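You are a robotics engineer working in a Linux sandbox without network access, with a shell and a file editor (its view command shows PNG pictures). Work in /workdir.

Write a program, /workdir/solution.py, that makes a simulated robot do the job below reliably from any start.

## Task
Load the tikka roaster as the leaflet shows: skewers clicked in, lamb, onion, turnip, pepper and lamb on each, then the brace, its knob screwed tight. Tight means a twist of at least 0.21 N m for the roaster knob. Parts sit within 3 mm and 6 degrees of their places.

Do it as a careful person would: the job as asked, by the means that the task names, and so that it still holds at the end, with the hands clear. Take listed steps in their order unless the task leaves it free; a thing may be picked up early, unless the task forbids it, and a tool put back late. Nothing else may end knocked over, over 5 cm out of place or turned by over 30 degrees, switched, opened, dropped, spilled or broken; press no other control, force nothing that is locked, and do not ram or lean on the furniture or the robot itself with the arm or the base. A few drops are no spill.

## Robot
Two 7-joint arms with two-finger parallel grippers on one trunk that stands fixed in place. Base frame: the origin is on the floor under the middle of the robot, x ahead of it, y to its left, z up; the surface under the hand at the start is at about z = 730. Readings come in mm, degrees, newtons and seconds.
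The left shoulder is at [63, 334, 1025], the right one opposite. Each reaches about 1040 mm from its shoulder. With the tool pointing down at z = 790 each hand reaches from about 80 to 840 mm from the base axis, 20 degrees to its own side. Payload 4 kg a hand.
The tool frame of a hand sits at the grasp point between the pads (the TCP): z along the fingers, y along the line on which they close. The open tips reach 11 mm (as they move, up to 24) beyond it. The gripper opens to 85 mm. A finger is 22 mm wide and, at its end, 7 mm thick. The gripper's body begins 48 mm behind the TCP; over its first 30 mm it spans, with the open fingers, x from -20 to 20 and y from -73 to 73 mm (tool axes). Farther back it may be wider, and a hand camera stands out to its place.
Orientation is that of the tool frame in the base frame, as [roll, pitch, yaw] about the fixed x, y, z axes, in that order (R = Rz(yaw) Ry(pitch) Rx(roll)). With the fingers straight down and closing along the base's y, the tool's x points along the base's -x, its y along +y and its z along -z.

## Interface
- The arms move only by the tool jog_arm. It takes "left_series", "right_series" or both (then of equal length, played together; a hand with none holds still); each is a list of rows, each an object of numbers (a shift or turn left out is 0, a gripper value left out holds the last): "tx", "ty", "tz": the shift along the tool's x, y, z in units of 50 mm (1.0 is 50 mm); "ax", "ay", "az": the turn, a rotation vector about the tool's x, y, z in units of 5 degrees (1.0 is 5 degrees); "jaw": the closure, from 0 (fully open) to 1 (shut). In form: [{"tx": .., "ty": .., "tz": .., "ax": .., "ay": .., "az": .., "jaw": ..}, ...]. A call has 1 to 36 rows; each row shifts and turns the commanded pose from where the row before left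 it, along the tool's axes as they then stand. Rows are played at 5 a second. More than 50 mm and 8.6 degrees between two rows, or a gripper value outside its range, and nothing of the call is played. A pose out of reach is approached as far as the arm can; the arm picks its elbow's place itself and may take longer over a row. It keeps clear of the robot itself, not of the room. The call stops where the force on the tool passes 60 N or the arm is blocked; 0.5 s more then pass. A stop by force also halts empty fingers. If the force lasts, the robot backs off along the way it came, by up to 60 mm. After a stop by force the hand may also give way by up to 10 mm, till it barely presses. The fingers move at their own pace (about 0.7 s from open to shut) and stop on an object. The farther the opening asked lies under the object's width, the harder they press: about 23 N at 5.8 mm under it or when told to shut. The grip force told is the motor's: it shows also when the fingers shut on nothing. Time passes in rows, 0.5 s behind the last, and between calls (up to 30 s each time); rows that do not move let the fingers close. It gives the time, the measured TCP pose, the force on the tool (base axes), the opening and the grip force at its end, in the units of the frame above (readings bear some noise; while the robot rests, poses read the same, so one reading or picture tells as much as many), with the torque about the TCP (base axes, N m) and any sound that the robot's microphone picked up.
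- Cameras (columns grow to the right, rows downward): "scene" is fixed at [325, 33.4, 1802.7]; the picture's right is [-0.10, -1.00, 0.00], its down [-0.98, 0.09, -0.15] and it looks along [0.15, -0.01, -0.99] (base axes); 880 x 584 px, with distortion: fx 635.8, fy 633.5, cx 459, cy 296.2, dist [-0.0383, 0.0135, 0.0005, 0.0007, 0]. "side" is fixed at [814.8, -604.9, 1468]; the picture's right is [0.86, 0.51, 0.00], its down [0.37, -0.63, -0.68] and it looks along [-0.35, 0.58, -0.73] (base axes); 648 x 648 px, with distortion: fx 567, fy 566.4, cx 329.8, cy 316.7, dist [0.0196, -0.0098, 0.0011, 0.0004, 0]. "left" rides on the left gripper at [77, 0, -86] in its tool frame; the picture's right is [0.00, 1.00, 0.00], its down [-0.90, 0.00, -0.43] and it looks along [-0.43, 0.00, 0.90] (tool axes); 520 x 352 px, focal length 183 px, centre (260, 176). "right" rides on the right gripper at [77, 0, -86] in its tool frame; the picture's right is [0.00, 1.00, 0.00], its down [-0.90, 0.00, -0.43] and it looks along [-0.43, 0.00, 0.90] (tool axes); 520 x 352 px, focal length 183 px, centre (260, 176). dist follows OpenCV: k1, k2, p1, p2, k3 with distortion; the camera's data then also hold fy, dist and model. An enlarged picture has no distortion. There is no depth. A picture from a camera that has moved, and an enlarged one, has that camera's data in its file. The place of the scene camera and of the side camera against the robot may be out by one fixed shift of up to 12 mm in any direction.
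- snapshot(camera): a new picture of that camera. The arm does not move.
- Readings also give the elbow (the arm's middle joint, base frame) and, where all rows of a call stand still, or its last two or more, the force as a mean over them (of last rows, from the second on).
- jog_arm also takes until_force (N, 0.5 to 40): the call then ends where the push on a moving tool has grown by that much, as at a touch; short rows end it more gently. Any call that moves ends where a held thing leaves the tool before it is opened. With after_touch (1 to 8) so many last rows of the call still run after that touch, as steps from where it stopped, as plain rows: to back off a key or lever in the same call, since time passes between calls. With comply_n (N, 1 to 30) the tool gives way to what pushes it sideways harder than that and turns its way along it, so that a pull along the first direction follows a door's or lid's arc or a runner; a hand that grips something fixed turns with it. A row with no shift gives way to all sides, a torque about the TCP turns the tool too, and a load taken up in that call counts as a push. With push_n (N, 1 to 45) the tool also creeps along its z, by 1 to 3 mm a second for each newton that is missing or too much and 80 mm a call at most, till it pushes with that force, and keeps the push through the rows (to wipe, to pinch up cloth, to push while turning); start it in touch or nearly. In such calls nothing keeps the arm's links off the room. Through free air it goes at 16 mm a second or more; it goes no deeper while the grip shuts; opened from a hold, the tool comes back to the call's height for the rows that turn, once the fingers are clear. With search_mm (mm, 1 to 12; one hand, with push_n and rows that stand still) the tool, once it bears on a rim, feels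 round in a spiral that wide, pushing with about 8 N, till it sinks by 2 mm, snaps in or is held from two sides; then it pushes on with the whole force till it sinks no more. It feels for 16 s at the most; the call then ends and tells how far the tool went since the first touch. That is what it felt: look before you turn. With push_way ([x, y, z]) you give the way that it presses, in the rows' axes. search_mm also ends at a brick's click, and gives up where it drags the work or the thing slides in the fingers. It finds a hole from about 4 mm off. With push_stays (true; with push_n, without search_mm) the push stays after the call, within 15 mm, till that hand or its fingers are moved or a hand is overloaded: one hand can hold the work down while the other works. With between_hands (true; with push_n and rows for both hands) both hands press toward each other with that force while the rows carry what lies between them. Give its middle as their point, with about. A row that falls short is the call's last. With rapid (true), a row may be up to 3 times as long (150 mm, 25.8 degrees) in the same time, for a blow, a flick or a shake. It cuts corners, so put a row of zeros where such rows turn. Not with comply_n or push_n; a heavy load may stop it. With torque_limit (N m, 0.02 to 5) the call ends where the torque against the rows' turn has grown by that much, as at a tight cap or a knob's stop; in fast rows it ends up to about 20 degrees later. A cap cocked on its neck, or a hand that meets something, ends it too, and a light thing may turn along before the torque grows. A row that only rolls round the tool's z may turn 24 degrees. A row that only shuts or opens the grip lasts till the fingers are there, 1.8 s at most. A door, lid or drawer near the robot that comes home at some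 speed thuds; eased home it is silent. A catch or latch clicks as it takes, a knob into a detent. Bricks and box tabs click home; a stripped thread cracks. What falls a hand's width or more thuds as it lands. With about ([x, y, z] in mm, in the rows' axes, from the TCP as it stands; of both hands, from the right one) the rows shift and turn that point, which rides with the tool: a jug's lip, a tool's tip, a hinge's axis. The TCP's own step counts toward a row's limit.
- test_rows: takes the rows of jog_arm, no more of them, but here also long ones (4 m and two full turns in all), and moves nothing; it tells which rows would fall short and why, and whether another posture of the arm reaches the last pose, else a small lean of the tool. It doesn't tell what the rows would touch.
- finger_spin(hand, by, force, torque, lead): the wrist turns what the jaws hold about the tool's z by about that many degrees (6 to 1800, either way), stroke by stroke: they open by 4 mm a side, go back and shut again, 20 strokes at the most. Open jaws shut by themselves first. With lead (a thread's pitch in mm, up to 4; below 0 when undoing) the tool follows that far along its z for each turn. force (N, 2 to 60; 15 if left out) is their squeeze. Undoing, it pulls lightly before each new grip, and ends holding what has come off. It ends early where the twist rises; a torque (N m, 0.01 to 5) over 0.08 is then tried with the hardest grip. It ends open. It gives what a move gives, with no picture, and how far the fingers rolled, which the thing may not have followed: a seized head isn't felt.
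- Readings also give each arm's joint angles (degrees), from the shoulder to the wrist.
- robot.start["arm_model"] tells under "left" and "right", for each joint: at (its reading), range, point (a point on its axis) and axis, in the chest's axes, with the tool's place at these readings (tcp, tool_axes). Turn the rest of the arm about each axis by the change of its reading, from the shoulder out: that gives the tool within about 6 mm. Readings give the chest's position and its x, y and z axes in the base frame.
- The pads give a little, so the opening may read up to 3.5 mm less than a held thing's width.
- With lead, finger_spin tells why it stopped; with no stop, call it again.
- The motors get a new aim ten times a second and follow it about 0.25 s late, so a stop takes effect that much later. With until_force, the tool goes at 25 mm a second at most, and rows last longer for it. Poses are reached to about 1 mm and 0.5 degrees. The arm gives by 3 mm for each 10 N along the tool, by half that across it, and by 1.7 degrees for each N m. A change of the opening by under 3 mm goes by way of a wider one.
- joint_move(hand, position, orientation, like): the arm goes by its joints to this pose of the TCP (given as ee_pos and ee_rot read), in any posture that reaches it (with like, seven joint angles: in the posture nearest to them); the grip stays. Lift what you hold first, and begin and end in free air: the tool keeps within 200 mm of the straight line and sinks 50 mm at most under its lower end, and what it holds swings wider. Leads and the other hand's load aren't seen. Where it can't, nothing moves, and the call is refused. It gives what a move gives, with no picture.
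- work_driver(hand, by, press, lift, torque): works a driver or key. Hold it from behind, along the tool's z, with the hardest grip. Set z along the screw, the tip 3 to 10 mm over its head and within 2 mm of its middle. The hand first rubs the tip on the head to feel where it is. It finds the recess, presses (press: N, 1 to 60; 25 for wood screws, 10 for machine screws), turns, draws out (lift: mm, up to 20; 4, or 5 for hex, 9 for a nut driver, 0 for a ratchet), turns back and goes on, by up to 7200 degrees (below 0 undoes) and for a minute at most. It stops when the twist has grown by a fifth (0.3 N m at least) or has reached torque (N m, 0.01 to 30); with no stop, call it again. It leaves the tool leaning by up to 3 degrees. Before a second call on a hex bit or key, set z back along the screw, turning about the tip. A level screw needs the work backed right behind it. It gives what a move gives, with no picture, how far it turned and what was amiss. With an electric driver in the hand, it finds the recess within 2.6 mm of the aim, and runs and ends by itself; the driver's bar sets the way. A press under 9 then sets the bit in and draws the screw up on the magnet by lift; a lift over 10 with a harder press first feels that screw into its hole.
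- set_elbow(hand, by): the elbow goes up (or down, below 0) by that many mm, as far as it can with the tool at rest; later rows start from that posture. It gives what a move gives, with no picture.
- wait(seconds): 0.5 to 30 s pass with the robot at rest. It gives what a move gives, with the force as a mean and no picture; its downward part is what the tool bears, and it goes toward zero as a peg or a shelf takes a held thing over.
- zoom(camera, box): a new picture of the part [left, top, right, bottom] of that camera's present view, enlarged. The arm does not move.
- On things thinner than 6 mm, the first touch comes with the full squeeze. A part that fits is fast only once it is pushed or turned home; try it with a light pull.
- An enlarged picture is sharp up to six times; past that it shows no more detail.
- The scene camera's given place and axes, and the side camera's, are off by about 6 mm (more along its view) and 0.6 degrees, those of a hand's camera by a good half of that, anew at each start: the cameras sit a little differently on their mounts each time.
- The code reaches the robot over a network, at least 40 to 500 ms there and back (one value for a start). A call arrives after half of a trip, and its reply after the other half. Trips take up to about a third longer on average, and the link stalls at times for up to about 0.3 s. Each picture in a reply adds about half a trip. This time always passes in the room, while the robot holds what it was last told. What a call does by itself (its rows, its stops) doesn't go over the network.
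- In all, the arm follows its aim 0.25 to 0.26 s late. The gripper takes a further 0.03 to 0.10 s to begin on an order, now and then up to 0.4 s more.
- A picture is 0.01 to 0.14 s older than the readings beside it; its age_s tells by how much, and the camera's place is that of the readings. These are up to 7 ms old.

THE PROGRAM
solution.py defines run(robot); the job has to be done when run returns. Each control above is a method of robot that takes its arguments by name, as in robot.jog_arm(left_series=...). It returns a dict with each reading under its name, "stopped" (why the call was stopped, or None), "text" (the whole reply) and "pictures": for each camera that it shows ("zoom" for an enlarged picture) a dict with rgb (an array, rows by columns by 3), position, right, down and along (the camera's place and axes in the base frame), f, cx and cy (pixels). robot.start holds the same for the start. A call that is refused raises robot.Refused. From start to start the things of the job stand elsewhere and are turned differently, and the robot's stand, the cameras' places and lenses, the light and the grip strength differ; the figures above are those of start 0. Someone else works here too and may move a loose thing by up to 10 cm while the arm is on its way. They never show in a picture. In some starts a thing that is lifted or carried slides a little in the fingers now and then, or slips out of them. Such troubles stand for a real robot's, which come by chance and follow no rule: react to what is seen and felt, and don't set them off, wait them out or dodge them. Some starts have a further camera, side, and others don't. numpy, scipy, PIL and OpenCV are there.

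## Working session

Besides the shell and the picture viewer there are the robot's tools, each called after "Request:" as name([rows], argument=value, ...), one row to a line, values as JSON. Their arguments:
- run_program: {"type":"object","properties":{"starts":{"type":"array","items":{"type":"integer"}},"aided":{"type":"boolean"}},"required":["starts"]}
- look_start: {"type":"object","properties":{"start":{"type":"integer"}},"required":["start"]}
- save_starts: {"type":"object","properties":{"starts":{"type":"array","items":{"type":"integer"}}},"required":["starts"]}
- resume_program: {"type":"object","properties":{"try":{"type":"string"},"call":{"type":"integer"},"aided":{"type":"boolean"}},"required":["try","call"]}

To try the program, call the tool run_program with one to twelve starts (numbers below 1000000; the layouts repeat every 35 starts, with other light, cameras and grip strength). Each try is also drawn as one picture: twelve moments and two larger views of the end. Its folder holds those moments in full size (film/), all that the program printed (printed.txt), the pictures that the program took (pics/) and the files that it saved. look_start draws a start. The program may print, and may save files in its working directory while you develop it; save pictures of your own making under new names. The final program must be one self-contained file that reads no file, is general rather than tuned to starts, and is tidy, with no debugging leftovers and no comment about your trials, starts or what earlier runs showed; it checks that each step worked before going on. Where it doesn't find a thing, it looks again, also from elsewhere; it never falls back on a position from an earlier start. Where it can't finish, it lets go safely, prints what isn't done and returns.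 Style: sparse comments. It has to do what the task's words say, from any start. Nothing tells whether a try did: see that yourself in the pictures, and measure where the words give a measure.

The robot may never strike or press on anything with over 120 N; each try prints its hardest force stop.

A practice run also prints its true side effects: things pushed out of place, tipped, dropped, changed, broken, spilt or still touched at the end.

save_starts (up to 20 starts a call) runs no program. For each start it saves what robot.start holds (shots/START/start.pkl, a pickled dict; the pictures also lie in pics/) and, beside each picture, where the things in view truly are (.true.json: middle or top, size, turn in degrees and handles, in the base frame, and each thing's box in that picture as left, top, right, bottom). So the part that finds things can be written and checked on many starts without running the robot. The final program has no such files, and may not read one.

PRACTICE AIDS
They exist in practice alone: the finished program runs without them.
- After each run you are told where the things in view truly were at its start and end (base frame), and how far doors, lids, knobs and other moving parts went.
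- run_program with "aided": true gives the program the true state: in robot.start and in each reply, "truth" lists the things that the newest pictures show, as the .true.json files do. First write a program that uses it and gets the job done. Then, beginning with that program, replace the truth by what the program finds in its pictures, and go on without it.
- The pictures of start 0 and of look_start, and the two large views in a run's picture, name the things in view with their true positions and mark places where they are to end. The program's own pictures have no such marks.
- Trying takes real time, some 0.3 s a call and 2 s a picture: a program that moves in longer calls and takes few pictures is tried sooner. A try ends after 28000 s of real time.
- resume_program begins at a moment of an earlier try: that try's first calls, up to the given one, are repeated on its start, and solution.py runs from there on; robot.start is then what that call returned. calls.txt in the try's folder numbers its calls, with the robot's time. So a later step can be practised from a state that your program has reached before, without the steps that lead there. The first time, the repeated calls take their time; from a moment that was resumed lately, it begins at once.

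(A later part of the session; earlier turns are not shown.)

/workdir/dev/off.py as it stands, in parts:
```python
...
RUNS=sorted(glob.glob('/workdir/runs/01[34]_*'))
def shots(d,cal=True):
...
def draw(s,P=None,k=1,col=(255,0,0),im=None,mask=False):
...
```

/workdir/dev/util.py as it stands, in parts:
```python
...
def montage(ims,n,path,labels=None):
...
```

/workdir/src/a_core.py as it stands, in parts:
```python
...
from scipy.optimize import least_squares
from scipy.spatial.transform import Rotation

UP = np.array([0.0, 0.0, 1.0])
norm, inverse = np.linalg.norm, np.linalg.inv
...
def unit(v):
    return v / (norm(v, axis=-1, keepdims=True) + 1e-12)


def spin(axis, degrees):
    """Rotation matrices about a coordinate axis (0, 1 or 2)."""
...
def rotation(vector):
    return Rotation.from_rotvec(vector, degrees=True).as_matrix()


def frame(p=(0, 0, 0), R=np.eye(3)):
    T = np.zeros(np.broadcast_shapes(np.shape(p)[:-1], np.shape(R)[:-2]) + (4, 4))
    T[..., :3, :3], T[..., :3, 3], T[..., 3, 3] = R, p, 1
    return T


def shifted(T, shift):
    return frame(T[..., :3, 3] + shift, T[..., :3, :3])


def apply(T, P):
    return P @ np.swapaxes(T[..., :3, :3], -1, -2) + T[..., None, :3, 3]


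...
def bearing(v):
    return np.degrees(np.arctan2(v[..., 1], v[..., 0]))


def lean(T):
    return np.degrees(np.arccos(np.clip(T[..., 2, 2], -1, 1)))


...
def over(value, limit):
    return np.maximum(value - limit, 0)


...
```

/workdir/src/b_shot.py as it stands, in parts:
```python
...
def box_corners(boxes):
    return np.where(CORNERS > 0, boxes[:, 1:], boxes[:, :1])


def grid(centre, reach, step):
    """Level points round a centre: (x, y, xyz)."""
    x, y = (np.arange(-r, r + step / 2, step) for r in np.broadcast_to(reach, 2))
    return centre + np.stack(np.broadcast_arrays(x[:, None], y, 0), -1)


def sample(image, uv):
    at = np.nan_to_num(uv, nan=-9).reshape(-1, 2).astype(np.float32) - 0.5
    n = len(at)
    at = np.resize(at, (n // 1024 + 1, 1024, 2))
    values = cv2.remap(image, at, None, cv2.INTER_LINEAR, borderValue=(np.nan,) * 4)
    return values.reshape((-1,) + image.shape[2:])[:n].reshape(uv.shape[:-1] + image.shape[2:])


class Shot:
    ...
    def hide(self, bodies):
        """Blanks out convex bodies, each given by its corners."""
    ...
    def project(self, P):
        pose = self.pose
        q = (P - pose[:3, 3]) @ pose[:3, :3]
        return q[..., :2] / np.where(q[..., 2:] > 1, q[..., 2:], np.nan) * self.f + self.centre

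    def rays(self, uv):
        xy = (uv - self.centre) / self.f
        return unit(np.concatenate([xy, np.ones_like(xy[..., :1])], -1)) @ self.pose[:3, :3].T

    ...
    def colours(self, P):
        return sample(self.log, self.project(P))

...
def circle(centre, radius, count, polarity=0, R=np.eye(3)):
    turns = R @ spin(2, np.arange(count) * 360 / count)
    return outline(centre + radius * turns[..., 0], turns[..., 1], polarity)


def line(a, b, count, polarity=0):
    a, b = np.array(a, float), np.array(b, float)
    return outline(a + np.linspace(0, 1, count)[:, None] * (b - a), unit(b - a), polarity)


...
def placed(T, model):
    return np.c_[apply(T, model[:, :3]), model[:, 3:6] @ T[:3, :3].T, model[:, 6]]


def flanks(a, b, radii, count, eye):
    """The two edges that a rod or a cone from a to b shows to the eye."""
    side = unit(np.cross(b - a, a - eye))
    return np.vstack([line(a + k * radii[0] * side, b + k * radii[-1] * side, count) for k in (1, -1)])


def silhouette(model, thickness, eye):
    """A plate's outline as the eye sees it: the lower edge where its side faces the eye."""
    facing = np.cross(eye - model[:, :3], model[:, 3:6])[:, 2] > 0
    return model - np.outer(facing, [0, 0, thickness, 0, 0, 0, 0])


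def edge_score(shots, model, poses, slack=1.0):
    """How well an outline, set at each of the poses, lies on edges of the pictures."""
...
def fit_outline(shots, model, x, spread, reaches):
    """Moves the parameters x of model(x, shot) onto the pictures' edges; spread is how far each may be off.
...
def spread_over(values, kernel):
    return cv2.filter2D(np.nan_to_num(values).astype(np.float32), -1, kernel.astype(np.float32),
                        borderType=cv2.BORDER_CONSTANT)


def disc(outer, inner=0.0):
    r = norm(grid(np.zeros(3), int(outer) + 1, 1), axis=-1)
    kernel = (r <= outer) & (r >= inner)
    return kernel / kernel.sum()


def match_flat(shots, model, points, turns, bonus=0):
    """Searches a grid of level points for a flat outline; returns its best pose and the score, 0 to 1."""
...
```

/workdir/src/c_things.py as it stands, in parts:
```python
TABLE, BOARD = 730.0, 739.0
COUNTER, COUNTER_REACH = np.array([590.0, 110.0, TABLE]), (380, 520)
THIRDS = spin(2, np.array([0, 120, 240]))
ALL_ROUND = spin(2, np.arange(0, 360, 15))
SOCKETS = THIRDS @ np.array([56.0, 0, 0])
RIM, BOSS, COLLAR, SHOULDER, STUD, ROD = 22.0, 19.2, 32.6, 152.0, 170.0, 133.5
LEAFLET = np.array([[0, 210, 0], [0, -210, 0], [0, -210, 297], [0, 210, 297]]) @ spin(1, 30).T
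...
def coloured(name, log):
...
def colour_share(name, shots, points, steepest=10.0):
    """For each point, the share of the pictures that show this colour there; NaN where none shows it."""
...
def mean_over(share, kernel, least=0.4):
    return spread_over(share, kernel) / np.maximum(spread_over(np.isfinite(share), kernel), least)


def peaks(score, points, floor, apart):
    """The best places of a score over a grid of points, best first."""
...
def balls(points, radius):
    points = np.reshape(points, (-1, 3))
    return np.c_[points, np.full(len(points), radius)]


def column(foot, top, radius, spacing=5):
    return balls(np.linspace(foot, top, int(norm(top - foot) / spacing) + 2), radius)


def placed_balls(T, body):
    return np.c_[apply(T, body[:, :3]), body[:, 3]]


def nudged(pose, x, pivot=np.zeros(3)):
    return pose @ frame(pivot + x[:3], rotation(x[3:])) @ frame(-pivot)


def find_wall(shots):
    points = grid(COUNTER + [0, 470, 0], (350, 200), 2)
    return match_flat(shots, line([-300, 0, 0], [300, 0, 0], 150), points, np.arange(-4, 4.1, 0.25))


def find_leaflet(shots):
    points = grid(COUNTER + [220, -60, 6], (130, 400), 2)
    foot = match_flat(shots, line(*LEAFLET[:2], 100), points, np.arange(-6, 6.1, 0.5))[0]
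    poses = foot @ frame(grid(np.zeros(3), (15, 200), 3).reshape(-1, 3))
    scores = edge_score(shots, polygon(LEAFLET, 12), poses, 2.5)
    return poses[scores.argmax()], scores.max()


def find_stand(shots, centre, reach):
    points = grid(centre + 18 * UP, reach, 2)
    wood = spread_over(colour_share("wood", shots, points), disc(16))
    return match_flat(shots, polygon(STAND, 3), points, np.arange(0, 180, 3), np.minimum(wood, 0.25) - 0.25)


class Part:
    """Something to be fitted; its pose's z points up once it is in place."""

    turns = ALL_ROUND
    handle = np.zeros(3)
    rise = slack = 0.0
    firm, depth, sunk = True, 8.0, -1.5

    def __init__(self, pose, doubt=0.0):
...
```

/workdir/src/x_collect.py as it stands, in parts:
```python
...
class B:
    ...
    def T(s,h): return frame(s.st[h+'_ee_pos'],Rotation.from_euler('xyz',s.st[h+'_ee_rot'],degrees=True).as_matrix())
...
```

```bash
cd /workdir; python - <<'E'
s=open('src/c_things.py').read()
s=s[:s.index('class Part:')].rstrip()+'\n'
open('src/c_things.py','w').write(s)
E
cat > src/d_parts.py <<'E'


class Part:
    """Something to be fitted. Its z points up once it is in place; tilts and openings map to costs."""

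    turns, handle = ALL_ROUND, np.zeros(3)
    firm, clearance = True, 1.5

    def __init__(self, pose, doubt=0.0):
        self.pose, self.doubt = pose, doubt
        self.floors, self.bumps = [TABLE], np.zeros((0, 4))
        self.held, self.missed = None, []

    @property
    def at(self):
        return self.pose[:3, 3]

    @property
    def hulls(self):
        return box_corners(self.box[None])

    def fit(self, shots, spread, reaches):
        """Moves the pose onto the pictures' edges; returns the share of the outline that lies on them."""
        def model(x, shot):
            pose = nudged(self.pose, x, self.handle)
            return placed(pose, self.outline(seen_from(pose, shot)))

        x, quality = fit_outline(shots, model, np.zeros(6), spread, reaches)
        self.pose = nudged(self.pose, x, self.handle)
        return quality

    def best_of(self, shots, poses, slack):
        scores = sum(edge_score([shot], self.outline(seen_from(self.pose, shot)), poses, slack) for shot in shots)
        self.pose = poses[scores.argmax()]


class Skewer(Part):
    kind, width, radius, handle = "skewer", 4.8, 90, 112 * UP
    tilts, openings = {12: 0.1, 20: 0, 30: 0.5, 65: 1.5}, {20: 0}
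    box = np.array([[-10, -10, -26], [10, 10, ROD]])
    hulls = box_corners(np.array([[[-11, -11, -15], [11, 11, 1]], [[-3, -3, 0], [3, 3, ROD]]]))
    body = np.vstack([column(0 * UP, (ROD - 2.5) * UP, 2.5), balls(-7 * UP, 11)])

    @staticmethod
    def rod(foot, top, eye):
        return np.vstack([flanks(foot, top - 13 * UP, [2.5], 14, eye),
                          flanks(top - 11 * UP, top - 2 * UP, [2.3, 1.0], 3, eye)])

    def outline(self, eye):
        return np.vstack([circle(-1 * UP, 10, 36), self.rod(8 * UP, ROD * UP, eye)])

    @classmethod
    def search(cls, scene, shots, centre, reach):
        stand, score = find_stand(shots, centre, reach)
        if score < 0.5:
            return []
        scene.stand = stand
        holes = stand @ frame(np.outer([-50, 0, 50], [0, 1, 0]) + 13.7 * UP)
        wood = [np.nan_to_num(colour_share("wood", shots, grid(hole[:3, 3], 5, 1)), nan=1).mean() for hole in holes]
        return [cls(hole) for hole, share in zip(holes, wood) if share < 0.5]

    def locate(self, shots):
        self.pose = frame(self.at)
        self.best_of(shots, shifted(self.pose, grid(np.zeros(3), 7, 1).reshape(-1, 3)), 1.5)
        self.best_of(shots, frame(self.at, rotation(grid(np.zeros(3), 5, 0.4).reshape(-1, 3))), 1.0)
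        return self.fit(shots, [3, 3, 0.3, 1.5, 1.5, 0.01], [3, 2, 1.5, 1]) > 0.35

    def follow(self, shot):
        return self.fit([shot], [0.5, 0.4, 1.5, 0.5, 2.5, 0.01], [5, 3, 1.5, 1]) > 0.25


def brace_plan():
    end, hole = SOCKETS[0], [1, 1, 1, -1, -1, -1, 1]
    arm = np.vstack([line([45, 6, 0], [17, 6, 0], 10), line([17, -6, 0], [45, -6, 0], 10), circle(end, 4, 10) * hole,
                     np.delete(circle(end, 11, 24), range(10, 15), 0), circle(np.zeros(3), 16, 36)[3:10]])
    return np.vstack([circle(np.zeros(3), 4.5, 12) * hole] + [placed(frame(R=R @ spin(2, 180)), arm) for R in THIRDS])


class Brace(Part):
    kind, width, radius, handle = "brace", 11.8, 75, np.array([-31.0, 0, -2])
    turns, tilts, openings = THIRDS, {0: 0.15, 12: 0, 24: 0.3}, {26: 0}
    plan, box = brace_plan(), np.array([[-67, -67, -4], [67, 67, 0]])
    hulls = apply(frame(R=THIRDS)[:, None], box_corners(np.array([[[-68, -12, -4], [14, 12, 0]]])))[:, 0]
    body = np.vstack([balls(circle(-11 * UP, 23, 16)[:, :3], 11), balls(-11 * UP, 11)]
                     + [column(-4 * UP, -1.1 * end - 4 * UP, 5) for end in SOCKETS])

    def outline(self, eye):
        return silhouette(self.plan, 4, eye)

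    @classmethod
    def search(cls, scene, shots, centre, reach):
        found = [match_flat(shots, cls.plan, grid(centre + height * UP, reach, 2), np.arange(0, 120, 4))
                 for height in (22.4, 4)]
        pose, score = max(found, key=lambda match: match[1])
        return [cls(pose)] if score > 0.4 else []

    def locate(self, shots):
        turned = self.pose @ frame(R=spin(2, np.arange(-6, 7, 3)))
        self.best_of(shots, shifted(turned[:, None], grid(np.zeros(3), 6, 1.5).reshape(-1, 3)).reshape(-1, 4, 4), 1.5)
        quality = self.fit(shots, [4, 4, 2, 0.3, 0.3, 3], [3, 2, 1.5, 1])
        self.floors = [self.at[2] - 4 - self.clearance]
        return quality > 0.35

    def follow(self, shot):
        return self.fit([shot], [2, 0.7, 1, 1, 3, 2], [4, 3, 2, 1.5, 1]) > 0.35


class Knob(Part):
    kind, width, radius, clearance = "knob", 31.4, 35, 3.0
    tilts, openings = {0: 0, 25: 0, 40: 0.2, 65: 1}, {50: 0}
    box, body = np.array([[-16, -16, -10], [16, 16, 10]]), balls(-4 * UP, 18)

    def outline(self, eye):
        return silhouette(circle(8 * UP, 15.6, 48), 15, eye)

    @classmethod
    def search(cls, scene, shots, centre, reach):
        points = grid(centre + 14 * UP, reach, 2)
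        black = colour_share("black", shots, points, 1.3)
        score = mean_over(black, disc(7), 0.8) + mean_over(1 - black, disc(16, 12), 0.75) - 1
        return [cls(frame(at - 4 * UP), 1 - value) for at, value in peaks(score, points, 0.5, 40)]

    def locate(self, shots):
        self.best_of(shots, shifted(self.pose, grid(np.zeros(3), 8, 1).reshape(-1, 3)), 2.0)
        self.fit(shots, [4, 4, 2, 0.01, 0.01, 0.01], [3, 2, 1.5])
        return np.nanmean(colour_share("black", shots, grid(self.at, 9, 1))) > 0.6

    def follow(self, shot):
        return self.fit([shot], [2, 0.7, 1, 0.1, 1, 0.01], [4, 3, 2]) > 0.3


class Piece(Part):
    """Food: a box with round corners and edges, pierced along z."""

    firm, radius = False, 45
    turns = np.array([spin(0, flip) @ spin(2, turn) for flip in (0, 180) for turn in range(0, 360, 90)])
    tilts = {-15: 1.2, 0: 0.3, 12: 0.1, 22: 0, 30: 0, 40: 0.2, 50: 0.5, 60: 0.8, 70: 1.1}

    def __init__(self, pose, doubt=0.0):
        super().__init__(pose, doubt)
        self.openings = {self.width + 16: 0, self.width + 8: 0.5}
        half = np.array([self.width + 2, self.width + 2, self.height]) / 2
        self.box = np.array([-half, half])
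        self.body = balls(grid(np.zeros(3), half[0] - half[2], half[0] - half[2]), half[2])

    @classmethod
    def patches(cls, shot, points):
        """Middles of the patches of this colour and size among a grid of level points."""
        step = points[1, 0, 0] - points[0, 0, 0]
        mask = spread_over(colour_share(cls.kind, [shot], points, 1.3), disc(8 / step)) > 0.55
        count, labels, stats, _ = cv2.connectedComponentsWithStats(mask.astype(np.uint8))
        return [points[labels == i].mean(0) for i in range(1, count)
                if 300 < stats[i, 4] * step ** 2 < 3000 and max(stats[i, 2:4]) * step < 80]

    @classmethod
    def search(cls, scene, shots, centre, reach):
        points = grid(centre + 14 * UP, reach, 2)
        sightings = [(shot, at) for shot in shots for at in cls.patches(shot, points)]
        found = []
        while sightings:
            first = sightings[0][1]
            group = [(shot, at) for shot, at in sightings if norm(at - first) < 25]
            sightings = [(shot, at) for shot, at in sightings if norm(at - first) >= 25]
            piece = cls(frame(np.median([at for _, at in group], 0)))
            pose, miss = piece.measure([shot for shot, _ in group])
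            if miss < 2.5:
                piece.pose = pose
                piece.settle(shots)
                piece.doubt = miss + 1 - np.nanmean(colour_share(cls.kind, shots, grid(piece.at, 10, 2), 1.3))
                found.append(piece)
        return found

    def signs(self, shot):
        """The planes from the eye that graze the piece, as normals, and the ray to its hole if one shows."""
        scale, uv = shot.scale(self.at), shot.project(self.at)
        cells = grid(np.zeros(3), 40, 0.5)[..., :2]
        view = sample(shot.log, uv + cells * scale)
        away = norm(cells, axis=-1)
        mask = (spread_over(coloured(self.kind, view) & (away < 34), disc(5)) > 0.45).astype(np.uint8)
        labels = cv2.connectedComponents(mask)[1]
        votes = np.bincount(labels[(away < 15) & (mask > 0)], minlength=2)
        if votes.max() < 400:
            return np.zeros((0, 3)), None
        hull = cv2.convexHull(np.argwhere(np.isin(labels, np.flatnonzero(votes > 150)))[:, ::-1].astype(np.int32))
        corners = hull[:, 0, ::-1]
        outward = spin(2, np.arange(0, 360, 12))[:, :2, 0]
        extreme = corners[(corners @ outward.T).argmax(0)]
        at = uv + (cells[tuple(extreme.T)] + 0.25 * outward) * scale
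        clear = np.isfinite(sample(shot.log, at + 2.5 * scale * outward)[:, 0])
        normals = unit(np.cross(shot.rays(at + outward[:, ::-1] * [-1, 1]), shot.rays(at)))

        inside = cv2.fillConvexPoly(np.zeros(mask.shape, np.uint8), hull, 1)
        light = np.where(inside, view[..., 1 if self.kind == "pepper" else 0], np.nan)
        dark = mean_over(light, disc(15, 10), 0.1) - spread_over(light, disc(6))
        dark[spread_over(inside, disc(13)) < 0.93] = 0
        peak = np.unravel_index(dark.argmax(), dark.shape)
        return normals[clear], shot.rays(uv + cells[peak] * scale) if dark[peak] > 0.25 else None

    def extent(self, directions):
        """How far the piece reaches in these directions of its own frame."""
        half_width, half_height, corners = self.shape
        across = half_width * norm(directions[..., :2], corners, axis=-1)
        return (across ** 1.25 + np.abs(half_height * directions[..., 2]) ** 1.25) ** 0.8

    def measure(self, shots):
        """The pose that fits the outlines and the hole, and how far the outlines miss it, in mm."""
        signs = [self.signs(shot) for shot in shots]
        normals = np.vstack([normals for normals, _ in signs])
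        if min(len(normals) for normals, _ in signs) < 6 or len(normals) < 14 * len(shots):
            return None, np.inf
        offsets = np.concatenate([normals @ shot.eye for shot, (normals, _) in zip(shots, signs)])

        def misses(R, centre):
            found = [centre @ normals.T + self.extent(normals @ R) - offsets]
            for shot, (_, hole) in zip(shots, signs):
                facing = (R[..., 2] * unit(shot.eye - centre)).sum(-1, keepdims=True)
                if hole is None:
                    found += [6 * over(np.abs(facing), 0.5)] * 2
                else:
                    mouth = np.sign(facing) * np.clip((np.sqrt(over(1, facing ** 2)) - 0.08) / 0.22, 0, 1)
                    found += [np.cross(hole, centre + mouth * (self.height / 2 - 2) * R[..., 2] - shot.eye)] * 2
            return np.concatenate(found, -1)

        turns = np.concatenate([spin(2, heading) @ spin(1, tilt) @ spin(2, np.arange(0, 90, 10) - heading)
                                for tilt in range(0, 91, 15) for heading in range(0, 360, 15)])
        weak = 0.02 * np.eye(3)
        centres = (offsets - self.extent(normals @ turns)) @ normals + self.at @ weak
        centres = centres @ inverse(normals.T @ normals + weak)
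        best = np.log1p(misses(turns, centres) ** 2).sum(-1).argmin()
        fit = least_squares(lambda x: np.r_[misses(rotation(x[3:]) @ turns[best], x[:3]), (x[:3] - self.at) / 15],
                            np.r_[centres[best], 0, 0, 0], loss="cauchy", f_scale=0.8, x_scale=[1, 1, 1, 4, 4, 4])
        R = rotation(fit.x[3:]) @ turns[best]
        return frame(fit.x[:3], R if R[2, 2] > 0 else R @ spin(0, 180)), np.percentile(np.abs(fit.fun[:len(normals)]), 75)

    def settle(self, shots):
        """Sets the piece square on what it lies on, unless it leans on something."""
        foot = np.r_[self.at[:2], BOARD - 4]
        ring = np.vstack([circle(foot, radius, 48)[:, :3] for radius in (29, 34)])
        other = max(1 - np.nanmean(colour_share(self.kind, shots, ring)), 0.1)
        bare, board = (np.nanmean(colour_share(name, shots, ring)) / other for name in ("bare", "board"))
        even = max(bare, board) > 0.95
        nearest = np.abs(self.pose[2, :3]).argmax()
        upward = self.pose[:3, nearest] * np.sign(self.pose[2, nearest])
        askew = np.degrees(np.arccos(min(upward[2], 1)))
        self.floors = [TABLE, BOARD]
        if askew < 12 or even:
            level = self.at[2] - (self.height if nearest == 2 else self.width + 1) / 2
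            floor = BOARD if (board > bare if even else level > BOARD - 4 and board > 0.15) else TABLE
            if even or abs(level - floor) < 4.5:
                R = rotation(askew * unit(np.cross(upward, UP))) @ self.pose[:3, :3]
                self.pose = frame(self.at + (floor - level) * UP, R)
                self.floors = sorted({floor, BOARD})

    def locate(self, shots):
        pose, miss = self.measure(shots)
        if miss > 1.5:
            return False
        self.pose = pose
        self.settle(shots)
        self.bumps = surroundings(shots, self)
        return True

    def follow(self, shot):
        normals, _ = self.signs(shot)
        if len(normals) < 4:
            return False
        misses = normals @ (shot.eye - self.at) - self.extent(normals @ self.pose[:3, :3])
        spread = self.pose[:3, :3] * [2, 0.7, 2]
        fit = least_squares(lambda x: np.r_[normals @ spread @ x - misses, 0.7 * x], np.zeros(3), loss="soft_l1")
        self.pose = shifted(self.pose, spread @ fit.x)
        return True


class Lamb(Piece):
    kind, width, height, shape = "lamb", 33.0, 26.0, (16.8, 13.4, 1.49)


class Onion(Piece):
    kind, width, height, shape = "onion", 34.0, 16.0, (17.4, 8.3, 1.27)


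class Turnip(Piece):
    kind, width, height, shape = "turnip", 30.3, 21.0, (15.6, 10.8, 1.22)


class Pepper(Piece):
    kind, width, height, shape = "pepper", 35.0, 15.0, (17.7, 7.8, 1.33)


FOODS = [Lamb, Onion, Turnip, Pepper]
LAYERS = [*FOODS, Lamb]


def surroundings(shots, piece):
    """Balls for the boards and for whatever else stands round a piece, from their colours."""
    points = grid(np.r_[piece.at[:2], BOARD - 3], 90, 2)
    bare, board = (colour_share(name, shots, points) for name in ("bare", "board"))
    food = spread_over(sum(colour_share(kind.kind, shots, points) for kind in FOODS) > 0.6, disc(5)) > 0.6
    free = (spread_over(food, disc(4)) > 0.02) | np.isnan(bare)
    core = (spread_over((board > 0) | free, disc(7)) > 0.93) & (spread_over(board > 0, disc(7)) > 0.3)
    flat = spread_over(core, disc(8)) > 0.01
    other = spread_over((bare == 0) & ~flat & ~free, disc(1.5)) > 0.85
    near = (norm(points - piece.at, axis=-1) < 75) & (np.indices(flat.shape) % 2 == 0).all(0)
    return np.vstack([balls(points[near & flat & (board > 0.6)], 3)]
                     + [balls(points[near & other] + height * UP, 3) for height in (3, 15, 27)])
E
cat >> src/c_things.py <<'E'


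def seen_from(pose, shot):
    """Where the eye is in the frame of a pose."""
    return (shot.eye - pose[:3, 3]) @ pose[:3, :3]
E
cat > src/e_scene.py <<'E'


class Roaster:
    """The dish with its post; stacks holds None for an empty socket, else the pieces on that skewer."""

    def __init__(self):
        self.pose, self.stacks, self.braced = None, [None] * 3, False

    @property
    def at(self):
        return self.pose[:3, 3]

    def top(self, slot):
        return COLLAR + sum(piece.height for piece in self.stacks[slot])

    def outline(self, eye):
        lines = [circle(RIM * UP, 96, 72, 1), circle(RIM * UP, 92, 48, 1), circle(STUD * UP, 3, 16),
                 flanks((SHOULDER + 5) * UP, (STUD - 3) * UP, [4], 4, eye)]
        if self.braced:
            return np.vstack(lines + [silhouette(placed(self.brace_seats()[0], Brace.plan), 4, eye)])
        lines += [circle(SHOULDER * UP, 7, 20), flanks(100 * UP, (SHOULDER - 4) * UP, [7.3], 12, eye)]
        for slot, socket in enumerate(SOCKETS):
            if self.stacks[slot] is None:
                lines += [circle(socket + BOSS * UP, 4.4, 12, 1), circle(socket + BOSS * UP, 8.85, 16, -1)]
            else:
                lines.append(Skewer.rod(socket + (self.top(slot) + 8) * UP, socket + (COLLAR + ROD) * UP, eye))
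            if self.stacks[slot] == []:
                lines.append(circle(socket + (COLLAR - 1) * UP, 10, 20))
        return np.vstack(lines)

    def stack_hulls(self):
        return [apply(self.pose, socket + np.vstack([circle(z * UP, 22, 8)[:, :3] for z in (COLLAR, self.top(slot))]))
                for slot, socket in enumerate(SOCKETS) if self.stacks[slot]]

    def body(self):
        parts = [balls(circle(z * UP, 93, 100)[:, :3], 3) for z in (8, RIM - 3)]
        parts += [column(12 * UP, (SHOULDER - 5) * UP, 7.3), column(SHOULDER * UP, (STUD - 4) * UP, 4),
                  balls(SOCKETS + 10 * UP, 10)]
        for slot, socket in enumerate(SOCKETS):
            if self.stacks[slot] is not None:
                parts.append(placed_balls(frame(socket + COLLAR * UP), Skewer.body))
            if self.stacks[slot]:
                parts += [column(edge + (COLLAR + 8) * UP, edge + (self.top(slot) - 8) * UP, 8, 8)
                          for edge in circle(socket, 12, 8)[:, :3]]
        return placed_balls(self.pose, np.vstack(parts))

    def fit(self, shots, reaches, rim_only=False):
        def moved(x):
            return self.pose @ frame([x[0], x[1], 0], spin(2, x[2]))

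        def model(x, shot):
            return placed(moved(x), self.outline(seen_from(moved(x), shot))[:72 if rim_only else None])

        x, quality = fit_outline(shots, model, np.zeros(3), [6, 6, 3], reaches)
        self.pose = moved(x)
        return quality

    def find(self, shots):
        """Looks for the black dish anywhere on the counter."""
        points = grid(COUNTER + RIM * UP, COUNTER_REACH, 4)
        black = colour_share("black", shots, points)
        found = peaks(mean_over(black, disc(23, 18)) - mean_over(black, disc(29, 26)), points, 0.45, 150)
        if found:
            self.pose = frame(found[0][0] - RIM * UP, np.eye(3) if self.pose is None else self.pose[:3, :3])
            self.fit(shots, [10, 6, 3], rim_only=True)
        return bool(found)

    def find_turn(self, shots, slack):
        poses = self.pose @ frame(R=spin(2, np.arange(-60, 60, 0.5)))
        scores = sum(edge_score([shot], self.outline(seen_from(self.pose, shot))[120:], poses, slack) for shot in shots)
        self.pose = poses[scores.argmax()]

    @staticmethod
    def brace_seats():
        return frame((SHOULDER + 4) * UP, THIRDS @ spin(2, 180))

    def goal(self, part):
        """Where this part may go next."""
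        if isinstance(part, Brace):
            return Goal(self, self.brace_seats(), [0] * 3, STUD - SHOULDER, 5)
        if isinstance(part, Knob):
            return Goal(self, frame((STUD + 4) * UP, ALL_ROUND), [0] * len(ALL_ROUND), 6, 0)
        layers = [-1 if stack is None else len(stack) for stack in self.stacks]
        slots = np.flatnonzero(np.array(layers) == min(layers))
        if isinstance(part, Skewer):
            height, rise, slack = COLLAR, 13, 0
        else:
            height, rise = self.top(slots[0]) + part.height / 2, COLLAR + ROD - self.top(slots[0])
            slack = rise - 24
        seats = frame(SOCKETS[slots, None] + height * UP, ALL_ROUND).reshape(-1, 4, 4)
        return Goal(self, seats, np.repeat(slots, len(ALL_ROUND)), rise, slack)


class Goal:
    """Seats in a base's frame. A part enters rise above its seat and may be let go slack above it."""

    def __init__(self, base, seats, slots, rise, slack):
        self.base, self.seats, self.slots, self.rise, self.slack = base, seats, slots, rise, slack


class Scene:
    def __init__(self):
        self.roaster, self.parts = Roaster(), []
        self.wall = self.leaflet = self.stand = self.puck = self.bare = None

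    def furniture(self):
        if self.leaflet is None:
            return np.zeros((0, 4))
        rows = np.linspace(LEAFLET[:2], LEAFLET[:1:-1], 26)
        return placed_balls(self.leaflet, balls(np.linspace(rows[:, 0], rows[:, 1], 36) + [3, 0, -2], 5))

    def obstacles(self, skip=None):
        found = [self.furniture(), self.roaster.body()]
        found += [placed_balls(part.pose, part.body) for part in self.parts if part is not skip]
        if self.stand is not None:
            found.append(placed_balls(self.stand, balls(grid(-8 * UP, (18, 72), 9), 8)))
        if self.puck is not None:
            found.append(placed_balls(self.puck, Brace.body[:17]))
        return np.vstack(found)

    def wall_gap(self, points):
        if self.wall is None:
            return np.full(points.shape[:-1], np.inf)
        return (self.wall[:3, 3] - points) @ self.wall[:3, 1]

    def search(self, kind, shots, centre=COUNTER, reach=COUNTER_REACH):
        """Loose parts of a kind in the pictures; the leaflet's drawings and what is on the skewers are left out."""
        for shot in shots:
            shot.hide([apply(self.leaflet, LEAFLET), *self.roaster.stack_hulls()])
        found = kind.search(self, shots, np.r_[centre[:2], TABLE], reach)
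        return [part for part in found if self.wall_gap(part.at) > 8]

    def free_spot(self, carried):
        """A bare place within easy reach of both arms."""
        points, bare = self.bare
        nearest = cKDTree(self.obstacles(carried)[:, :2]).query(points[..., :2])[0]
        score = np.minimum(nearest, 110) - 0.15 * norm(points[..., :2] - [430, 30], axis=-1)
        score -= 400 * (1 - spread_over(bare, disc(10)))
        return Part(frame(points[np.unravel_index(score.argmax(), score.shape)]))
E
sed -i 's/^from scipy.spatial.transform/from scipy.spatial import cKDTree\nfrom scipy.spatial.transform/' src/a_core.py
cat > dev/t3.py <<'E'
from off import *
for d in RUNS:
    S,cams,tr=shots(d); W=[s for s in S if s.tag=='survey']; T=[s for s in S if s.tag=='tile']; t0=time.time()
    sc=Scene(); sc.wall=find_wall(W[:2])[0]; sc.leaflet=find_leaflet(W)[0]; sc.roaster.find(W); o=[]
    for K in (Skewer,Brace,Knob):
        P=sc.search(K,T); o.append('%s %s'%(K.kind,[(p.at.round().astype(int).tolist(),round(float(p.doubt),2)) for p in P] if K is not Skewer else len(P)))
    print(d[-3:],*o); o=[]
    for K in FOODS:
        D=sc.search(K,T); TT=[t for t in tr[0] if K.kind in t['name']]; P=np.array([t['centre'] for t in TT])
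        E=norm(np.array([p.at for p in D])[:,None,:2]-P[:,:2],axis=2)
        o+=[('MISS',K.kind,p) for p in P[E.min(0)>15]]+[('FP',K.kind,p.at.round(),round(p.doubt,2)) for p,e in zip(D,E.min(1)) if e>15]
        for p,e in zip(D,E):
            if e.min()<15:
                t=TT[e.argmin()]; dl=lean(p.pose)-min(t['tilt'],180-t['tilt']); dy=(bearing(p.pose[:3,0])-t['yaw']+45)%90-45
                if abs(dl)>12 or (abs(dy)>12 and t['tilt']<3) or norm(p.at-t['centre'])>5 or p.doubt>1.2: o.append((K.kind,t['tilt'],round(dl),round(dy),(p.at-t['centre']).round(),round(float(p.doubt),2)))
    print('    %.0fs'%(time.time()-t0),*o)
E
cd dev; export OMP_NUM_THREADS=1 OPENBLAS_NUM_THREADS=1; python t3.py 2>&1 | sed 's/np.float64//g; s/array//g'
```

```text
t35 skewer 3 brace [([744, 294, 752], 0.0)] knob [([754, 414, 740], 0.05), ([770, 338, 740], 0.18), ([370, 472, 740], 0.27), ([898, 472, 740], 0.29), ([700, 294, 740], 0.33), ([410, 474, 740], 0.37), ([944, 472, 740], 0.38), ([486, 472, 740], 0.38), ([652, -316, 740], 0.41), ([786, -384, 740], 0.42), ([748, 296, 740], 0.43), ([862, 302, 740], 0.43)]
    15s ('lamb', 0, 8, 2, ([-1., -8., 16.]), 1.27) ('lamb', 90, 0, 2, ([-0., -1.,  1.]), 1.24) ('lamb', 0, 3, -4, ([  9.,   0., -12.]), 0.45) ('onion', 0, 0, 0, ([-1., -0.,  0.]), 1.23) ('turnip', 0, 16, -1, ([-0.,  1.,  4.]), 0.67)
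t40 skewer 3 brace [([720, 284, 752], 0.0)] knob [([716, 158, 740], 0.05), ([776, -328, 740], 0.28), ([734, -328, 740], 0.34), ([788, -384, 740], 0.42)]
    16s ('lamb', 0, 0, 3, ([ 0., -1.,  0.]), 1.67) ('lamb', 0, 13, -1, ([ 1.,  0., -1.]), 1.86) ('onion', 0, 7, 1, ([-1.,  4., 12.]), 0.52) ('FP', 'turnip', ([ 630., -268.,  920.]), (1.17)) ('FP', 'turnip', ([ 699., -320.,  854.]), (1.49)) ('turnip', 0, 44, 1, ([-1., -3.,  5.]), 1.01)
t44 skewer 3 brace [([800, 318, 752], 0.0)] knob [([686, 238, 740], 0.02), ([708, 470, 740], 0.36), ([786, -386, 740], 0.41), ([940, 474, 740], 0.47)]
    13s ('lamb', 0, 0, -1, ([-0., -1.,  0.]), 1.5) ('lamb', 0, 0, 5, ([-1.,  0.,  0.]), 1.29) ('lamb', 0, 18, -4, ([ 1., -0.,  0.]), 1.21) ('lamb', 0, 5, 1, ([  3.,   5., -11.]), 0.31) ('lamb', 0, 0, -4, ([0., 0., 0.]), 1.35) ('onion', 0, 7, 2, ([-1.,  7., 19.]), 0.33) ('onion', 0, 0, 0, ([-10.,   5.,   0.]), 0.28) ('turnip', 90, -8, -16, ([ 2., -3., -7.]), 0.27) ('pepper', 0, 0, -5, ([-3., -8.,  0.]), 0.59)
t57 skewer 3 brace [([728, 296, 752], 0.0)] knob [([796, 406, 740], 0.11), ([482, -392, 740], 0.22), ([760, 346, 740], 0.27), ([336, 470, 740], 0.31), ([506, 472, 740], 0.31), ([612, 476, 740], 0.32), ([290, 474, 740], 0.32), ([890, 472, 740], 0.33), ([672, 476, 740], 0.33), ([936, 470, 740], 0.35), ([784, -376, 740], 0.37), ([376, 468, 740], 0.41)]
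    17s ('lamb', 0, 4, -3, ([ 1.,  4., -9.]), 0.4) ('lamb', 0, 0, -6, ([-1., -0.,  0.]), 1.38) ('onion', 0, 6, 1, ([-4.,  5., 13.]), 0.25)
109 skewer 3 brace [([708, 290, 752], 0.0)] knob [([366, 146, 740], 0.04), ([784, -388, 740], 0.34), ([930, 476, 740], 0.43), ([484, 466, 740], 0.47), ([842, 272, 740], 0.49)]
    20s ('onion', 0, 0, -1, ([-8.,  5.,  0.]), 0.26) ('FP', 'turnip', ([ 637., -335.,  824.]), (1.31)) ('FP', 'turnip', ([ 643., -294.,  885.]), (2.45)) ('turnip', 23, 0, 0, ([-0.,  2.,  6.]), 0.39)
125 skewer 3 brace [([758, 302, 752], 0.0)] knob [([730, 116, 740], 0.21), ([780, -386, 740], 0.25), ([914, 472, 740], 0.26), ([482, -392, 740], 0.26), ([606, 474, 740], 0.27), ([370, 474, 740], 0.29), ([548, 472, 740], 0.29), ([414, 474, 740], 0.33), ([458, 476, 740], 0.39), ([780, 346, 740], 0.4), ([624, -326, 740], 0.41), ([956, 402, 740], 0.44)]
    16s ('MISS', 'lamb', ([634., 354., 743.])) ('lamb', 0, 0, 6, ([-0.,  0.,  0.]), 1.53) ('lamb', 0, 3, 1, ([-1.,  4., -8.]), 0.26) ('lamb', 0, 15, 4, ([ 1., -1., -1.]), 1.26) ('onion', 0, 4, -1, ([-1.,  2.,  8.]), 0.31) ('onion', 0, 0, -1, ([-10.,   5.,   0.]), 0.27) ('turnip', 0, 0, -2, ([-0., -3., -8.]), 0.54) ('turnip', 0, 3, -1, ([  5.,  -7., -17.]), 0.24)
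t36 skewer 3 brace [([774, 316, 752], 0.0)] knob [([698, 50, 740], 0.0), ([624, -324, 740], 0.27), ([660, 470, 740], 0.36), ([374, 476, 740], 0.37), ([814, 342, 740], 0.47), ([786, -386, 740], 0.48), ([740, 346, 740], 0.49)]
    16s ('lamb', 0, 0, 4, ([-0., -1.,  0.]), 1.28) ('lamb', 88, 0, -36, ([ 1.,  5., -9.]), 0.16) ('onion', 0, 0, 0, ([-9.,  4.,  0.]), 0.2) ('FP', 'turnip', ([ 637., -393.,  745.]), (1.2)) ('turnip', 0, 8, 2, ([ 0., -4., -5.]), 0.33)
t46 skewer 3 brace [([804, 316, 752], 0.0)] knob [([668, 420, 740], 0.0), ([784, -386, 740], 0.3), ([832, 274, 740], 0.46)]
    15s ('lamb', 0, 0, 7, ([-1., -1.,  0.]), 1.24) ('lamb', 0, 7, -5, ([ -7.,   6., -29.]), 0.61) ('lamb', 0, 4, -6, ([  1.,   6., -11.]), 0.31) ('lamb', 0, 5, 0, ([-3., -5., 21.]), 0.56) ('turnip', 0, 0, 1, ([-0., -1., -8.]), 0.34)
t49 skewer 3 brace [([748, 348, 752], 0.0)] knob [([724, 144, 740], 0.01), ([786, -386, 740], 0.35)]
    17s ('lamb', 0, 0, 6, ([-1., -0.,  0.]), 1.8) ('lamb', 21, 5, -38, ([-1., -8., 16.]), 1.23) ('lamb', 0, 0, 7, ([-2., -0.,  0.]), 1.51) ('pepper', 0, 0, -1, ([-1., -0.,  0.]), 1.25) ('pepper', 0, 1, -2, ([  3.,  -3., -15.]), 0.29)
t66 skewer 3 brace [([704, 392, 752], 0.0)] knob [([716, 266, 740], 0.05), ([632, -398, 740], 0.21), ([706, 394, 740], 0.22), ([778, -226, 740], 0.28), ([784, -270, 740], 0.31), ([738, 438, 740], 0.31), ([788, 422, 740], 0.43), ([668, 564, 740], 0.47), ([724, 354, 740], 0.47), ([856, 390, 740], 0.49)]
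    16s ('MISS', 'lamb', ([302., 345., 743.])) ('FP', 'lamb', ([286., 352., 705.]), (1.52)) ('lamb', 0, 0, 2, ([-1., -1.,  0.]), 1.36) ('lamb', 0, 3, -1, ([  2.,   9., -12.]), 0.42) ('lamb', 0, 4, 1, ([  5.,   3., -10.]), 0.48) ('lamb', 0, 2, 3, ([ 4.,  4., -8.]), 0.34) ('turnip', 0, 19, 0, ([1., 0., 2.]), 0.59) ('turnip', 0, 0, -2, ([ 0., -0.,  0.]), 1.23)
t67 skewer 3 brace [([744, 306, 752], 0.0)] knob [([828, 278, 740], 0.03), ([708, -324, 740], 0.16), ([786, -332, 740], 0.33), ([786, -386, 740], 0.4)]
    15s ('lamb', 0, 0, -1, ([ -5.,   7., -15.]), 0.64) ('lamb', 0, 0, 0, ([-4.,  5.,  0.]), 0.61) ('lamb', 0, 26, -5, ([-0.,  0., -2.]), 1.1) ('lamb', 0, 7, -1, ([  5.,   6., -15.]), 0.46) ('lamb', 0, 0, -8, ([1., 0., 0.]), 1.81) ('FP', 'turnip', ([ 638., -383.,  749.]), (1.76)) ('FP', 'turnip', ([ 655., -316.,  852.]), (1.14))
t69 skewer 3 brace [([772, 376, 752], 0.0)] knob [([704, 260, 740], 0.2), ([726, 362, 740], 0.22), ([788, 424, 740], 0.23), ([482, -344, 740], 0.32), ([774, 378, 740], 0.32), ([622, 518, 740], 0.32), ([826, 340, 740], 0.32), ([836, 520, 740], 0.33), ([734, 518, 740], 0.35), ([692, 518, 740], 0.35), ([582, 524, 740], 0.35), ([784, 518, 740], 0.36)]
    15s ('lamb', 0, 1, -3, ([-0.,  3., -7.]), 0.43) ('lamb', 0, 0, -11, ([-0.,  1.,  0.]), 1.41)
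t72 skewer 3 brace [([746, 356, 752], 0.0)] knob [([736, 198, 740], 0.03), ([778, -278, 740], 0.23), ([644, -270, 740], 0.24), ([718, -276, 740], 0.42), ([706, 514, 740], 0.45), ([784, -324, 740], 0.47)]
    17s ('lamb', 0, 4, 4, ([-3., -3., 12.]), 0.46) ('onion', 0, 0, 1, ([ 0., -1.,  0.]), 1.27) ('onion', 0, 3, 0, ([-1.,  4., 18.]), 0.28)
t76 skewer 3 brace [([770, 340, 752], 0.0)] knob [([732, 232, 740], 0.06), ([494, 466, 740], 0.21), ([794, 392, 740], 0.23), ([786, -374, 740], 0.29), ([942, 472, 740], 0.35), ([942, 390, 740], 0.38), ([726, 344, 740], 0.41), ([902, 474, 740], 0.43), ([660, 442, 740], 0.46), ([796, 306, 740], 0.47)]
    19s ('lamb', 0, 0, -2, ([-0.,  0.,  0.]), 1.29) ('lamb', 0, 3, 0, ([-2., -7., 16.]), 0.57) ('lamb', 0, 16, -9, ([-1., -1.,  1.]), 1.63) ('lamb', 0, 0, 3, ([0., 0., 0.]), 1.36) ('lamb', 0, 2, -2, ([  3.,   7., -16.]), 0.43) ('onion', 0, 0, -1, ([-7.,  5.,  0.]), 0.46) ('turnip', 90, 0, -44, ([-0., -1.,  1.]), 1.56) ('turnip', 0, 28, 0, ([ 0.,  3., 16.]), 0.55)
t82 skewer 3 brace [([748, 332, 752], 0.0)] knob [([328, 160, 740], 0.07), ([774, 374, 740], 0.23), ([908, 472, 740], 0.28), ([670, 470, 740], 0.29), ([704, 334, 740], 0.34), ([540, 468, 740], 0.37), ([786, -386, 740], 0.39), ([724, 474, 740], 0.4), ([598, 474, 740], 0.43), ([752, 336, 740], 0.46), ([616, -330, 740], 0.48), ([782, -332, 740], 0.5)]
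    17s ('lamb', 0, 1, -3, ([ -6.,   5., -20.]), 0.63) ('lamb', 0, 3, -1, ([ 2.,  3., -8.]), 0.36) ('onion', 0, 0, 0, ([-7.,  5.,  0.]), 0.29) ('turnip', 0, 5, 1, ([-1.,  2.,  8.]), 0.34)
t85 skewer 3 brace [([744, 304, 752], 0.0)] knob [([782, -386, 740], 0.24), ([616, 474, 740], 0.26), ([832, 274, 740], 0.33), ([568, 472, 740], 0.34), ([910, 474, 740], 0.39), ([674, 476, 740], 0.46)]
    17s ('lamb', 0, 0, 7, ([-2.,  5.,  0.]), 0.5) ('lamb', 0, 0, -2, ([-0., -1.,  0.]), 1.27) ('lamb', 0, 0, 3, ([-0.,  1.,  0.]), 1.32) ('lamb', 0, 3, 1, ([ -1.,   8., -16.]), 0.39) ('lamb', 0, 16, -1, ([-1.,  1., -2.]), 1.3) ('lamb', 0, 0, 0, ([0., 0., 0.]), 1.21) ('onion', 0, 0, 1, ([-0.,  0.,  0.]), 1.48) ('onion', 0, 0, 1, ([-3.,  4.,  0.]), 0.19) ('FP', 'turnip', ([ 643., -478.,  626.]), (0.87)) ('FP', 'turnip', ([ 659., -335.,  834.]), (1.78)) ('turnip', 0, 25, -2, ([-1., -3., -3.]), 0.35) ('turnip', 0, 0, -1, ([-4.,  3.,  0.]), 0.3)
```

```bash
cd /workdir/dev; export OMP_NUM_THREADS=1 OPENBLAS_NUM_THREADS=1; python - <<'E'
from off import *
ims=[]
for r,idx in (('014_start125',[2]),('014_start66',[0]),('014_start85',[2,3]),('014_start69',[2])):
    S,cams,tr=shots('../runs/'+r); T=[s for s in S if s.tag=='tile']
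    ims+=[draw(T[i],k=.8) for i in idx]
montage(ims,3,'../v/a.jpg')
E
```

```text
(no output)
```

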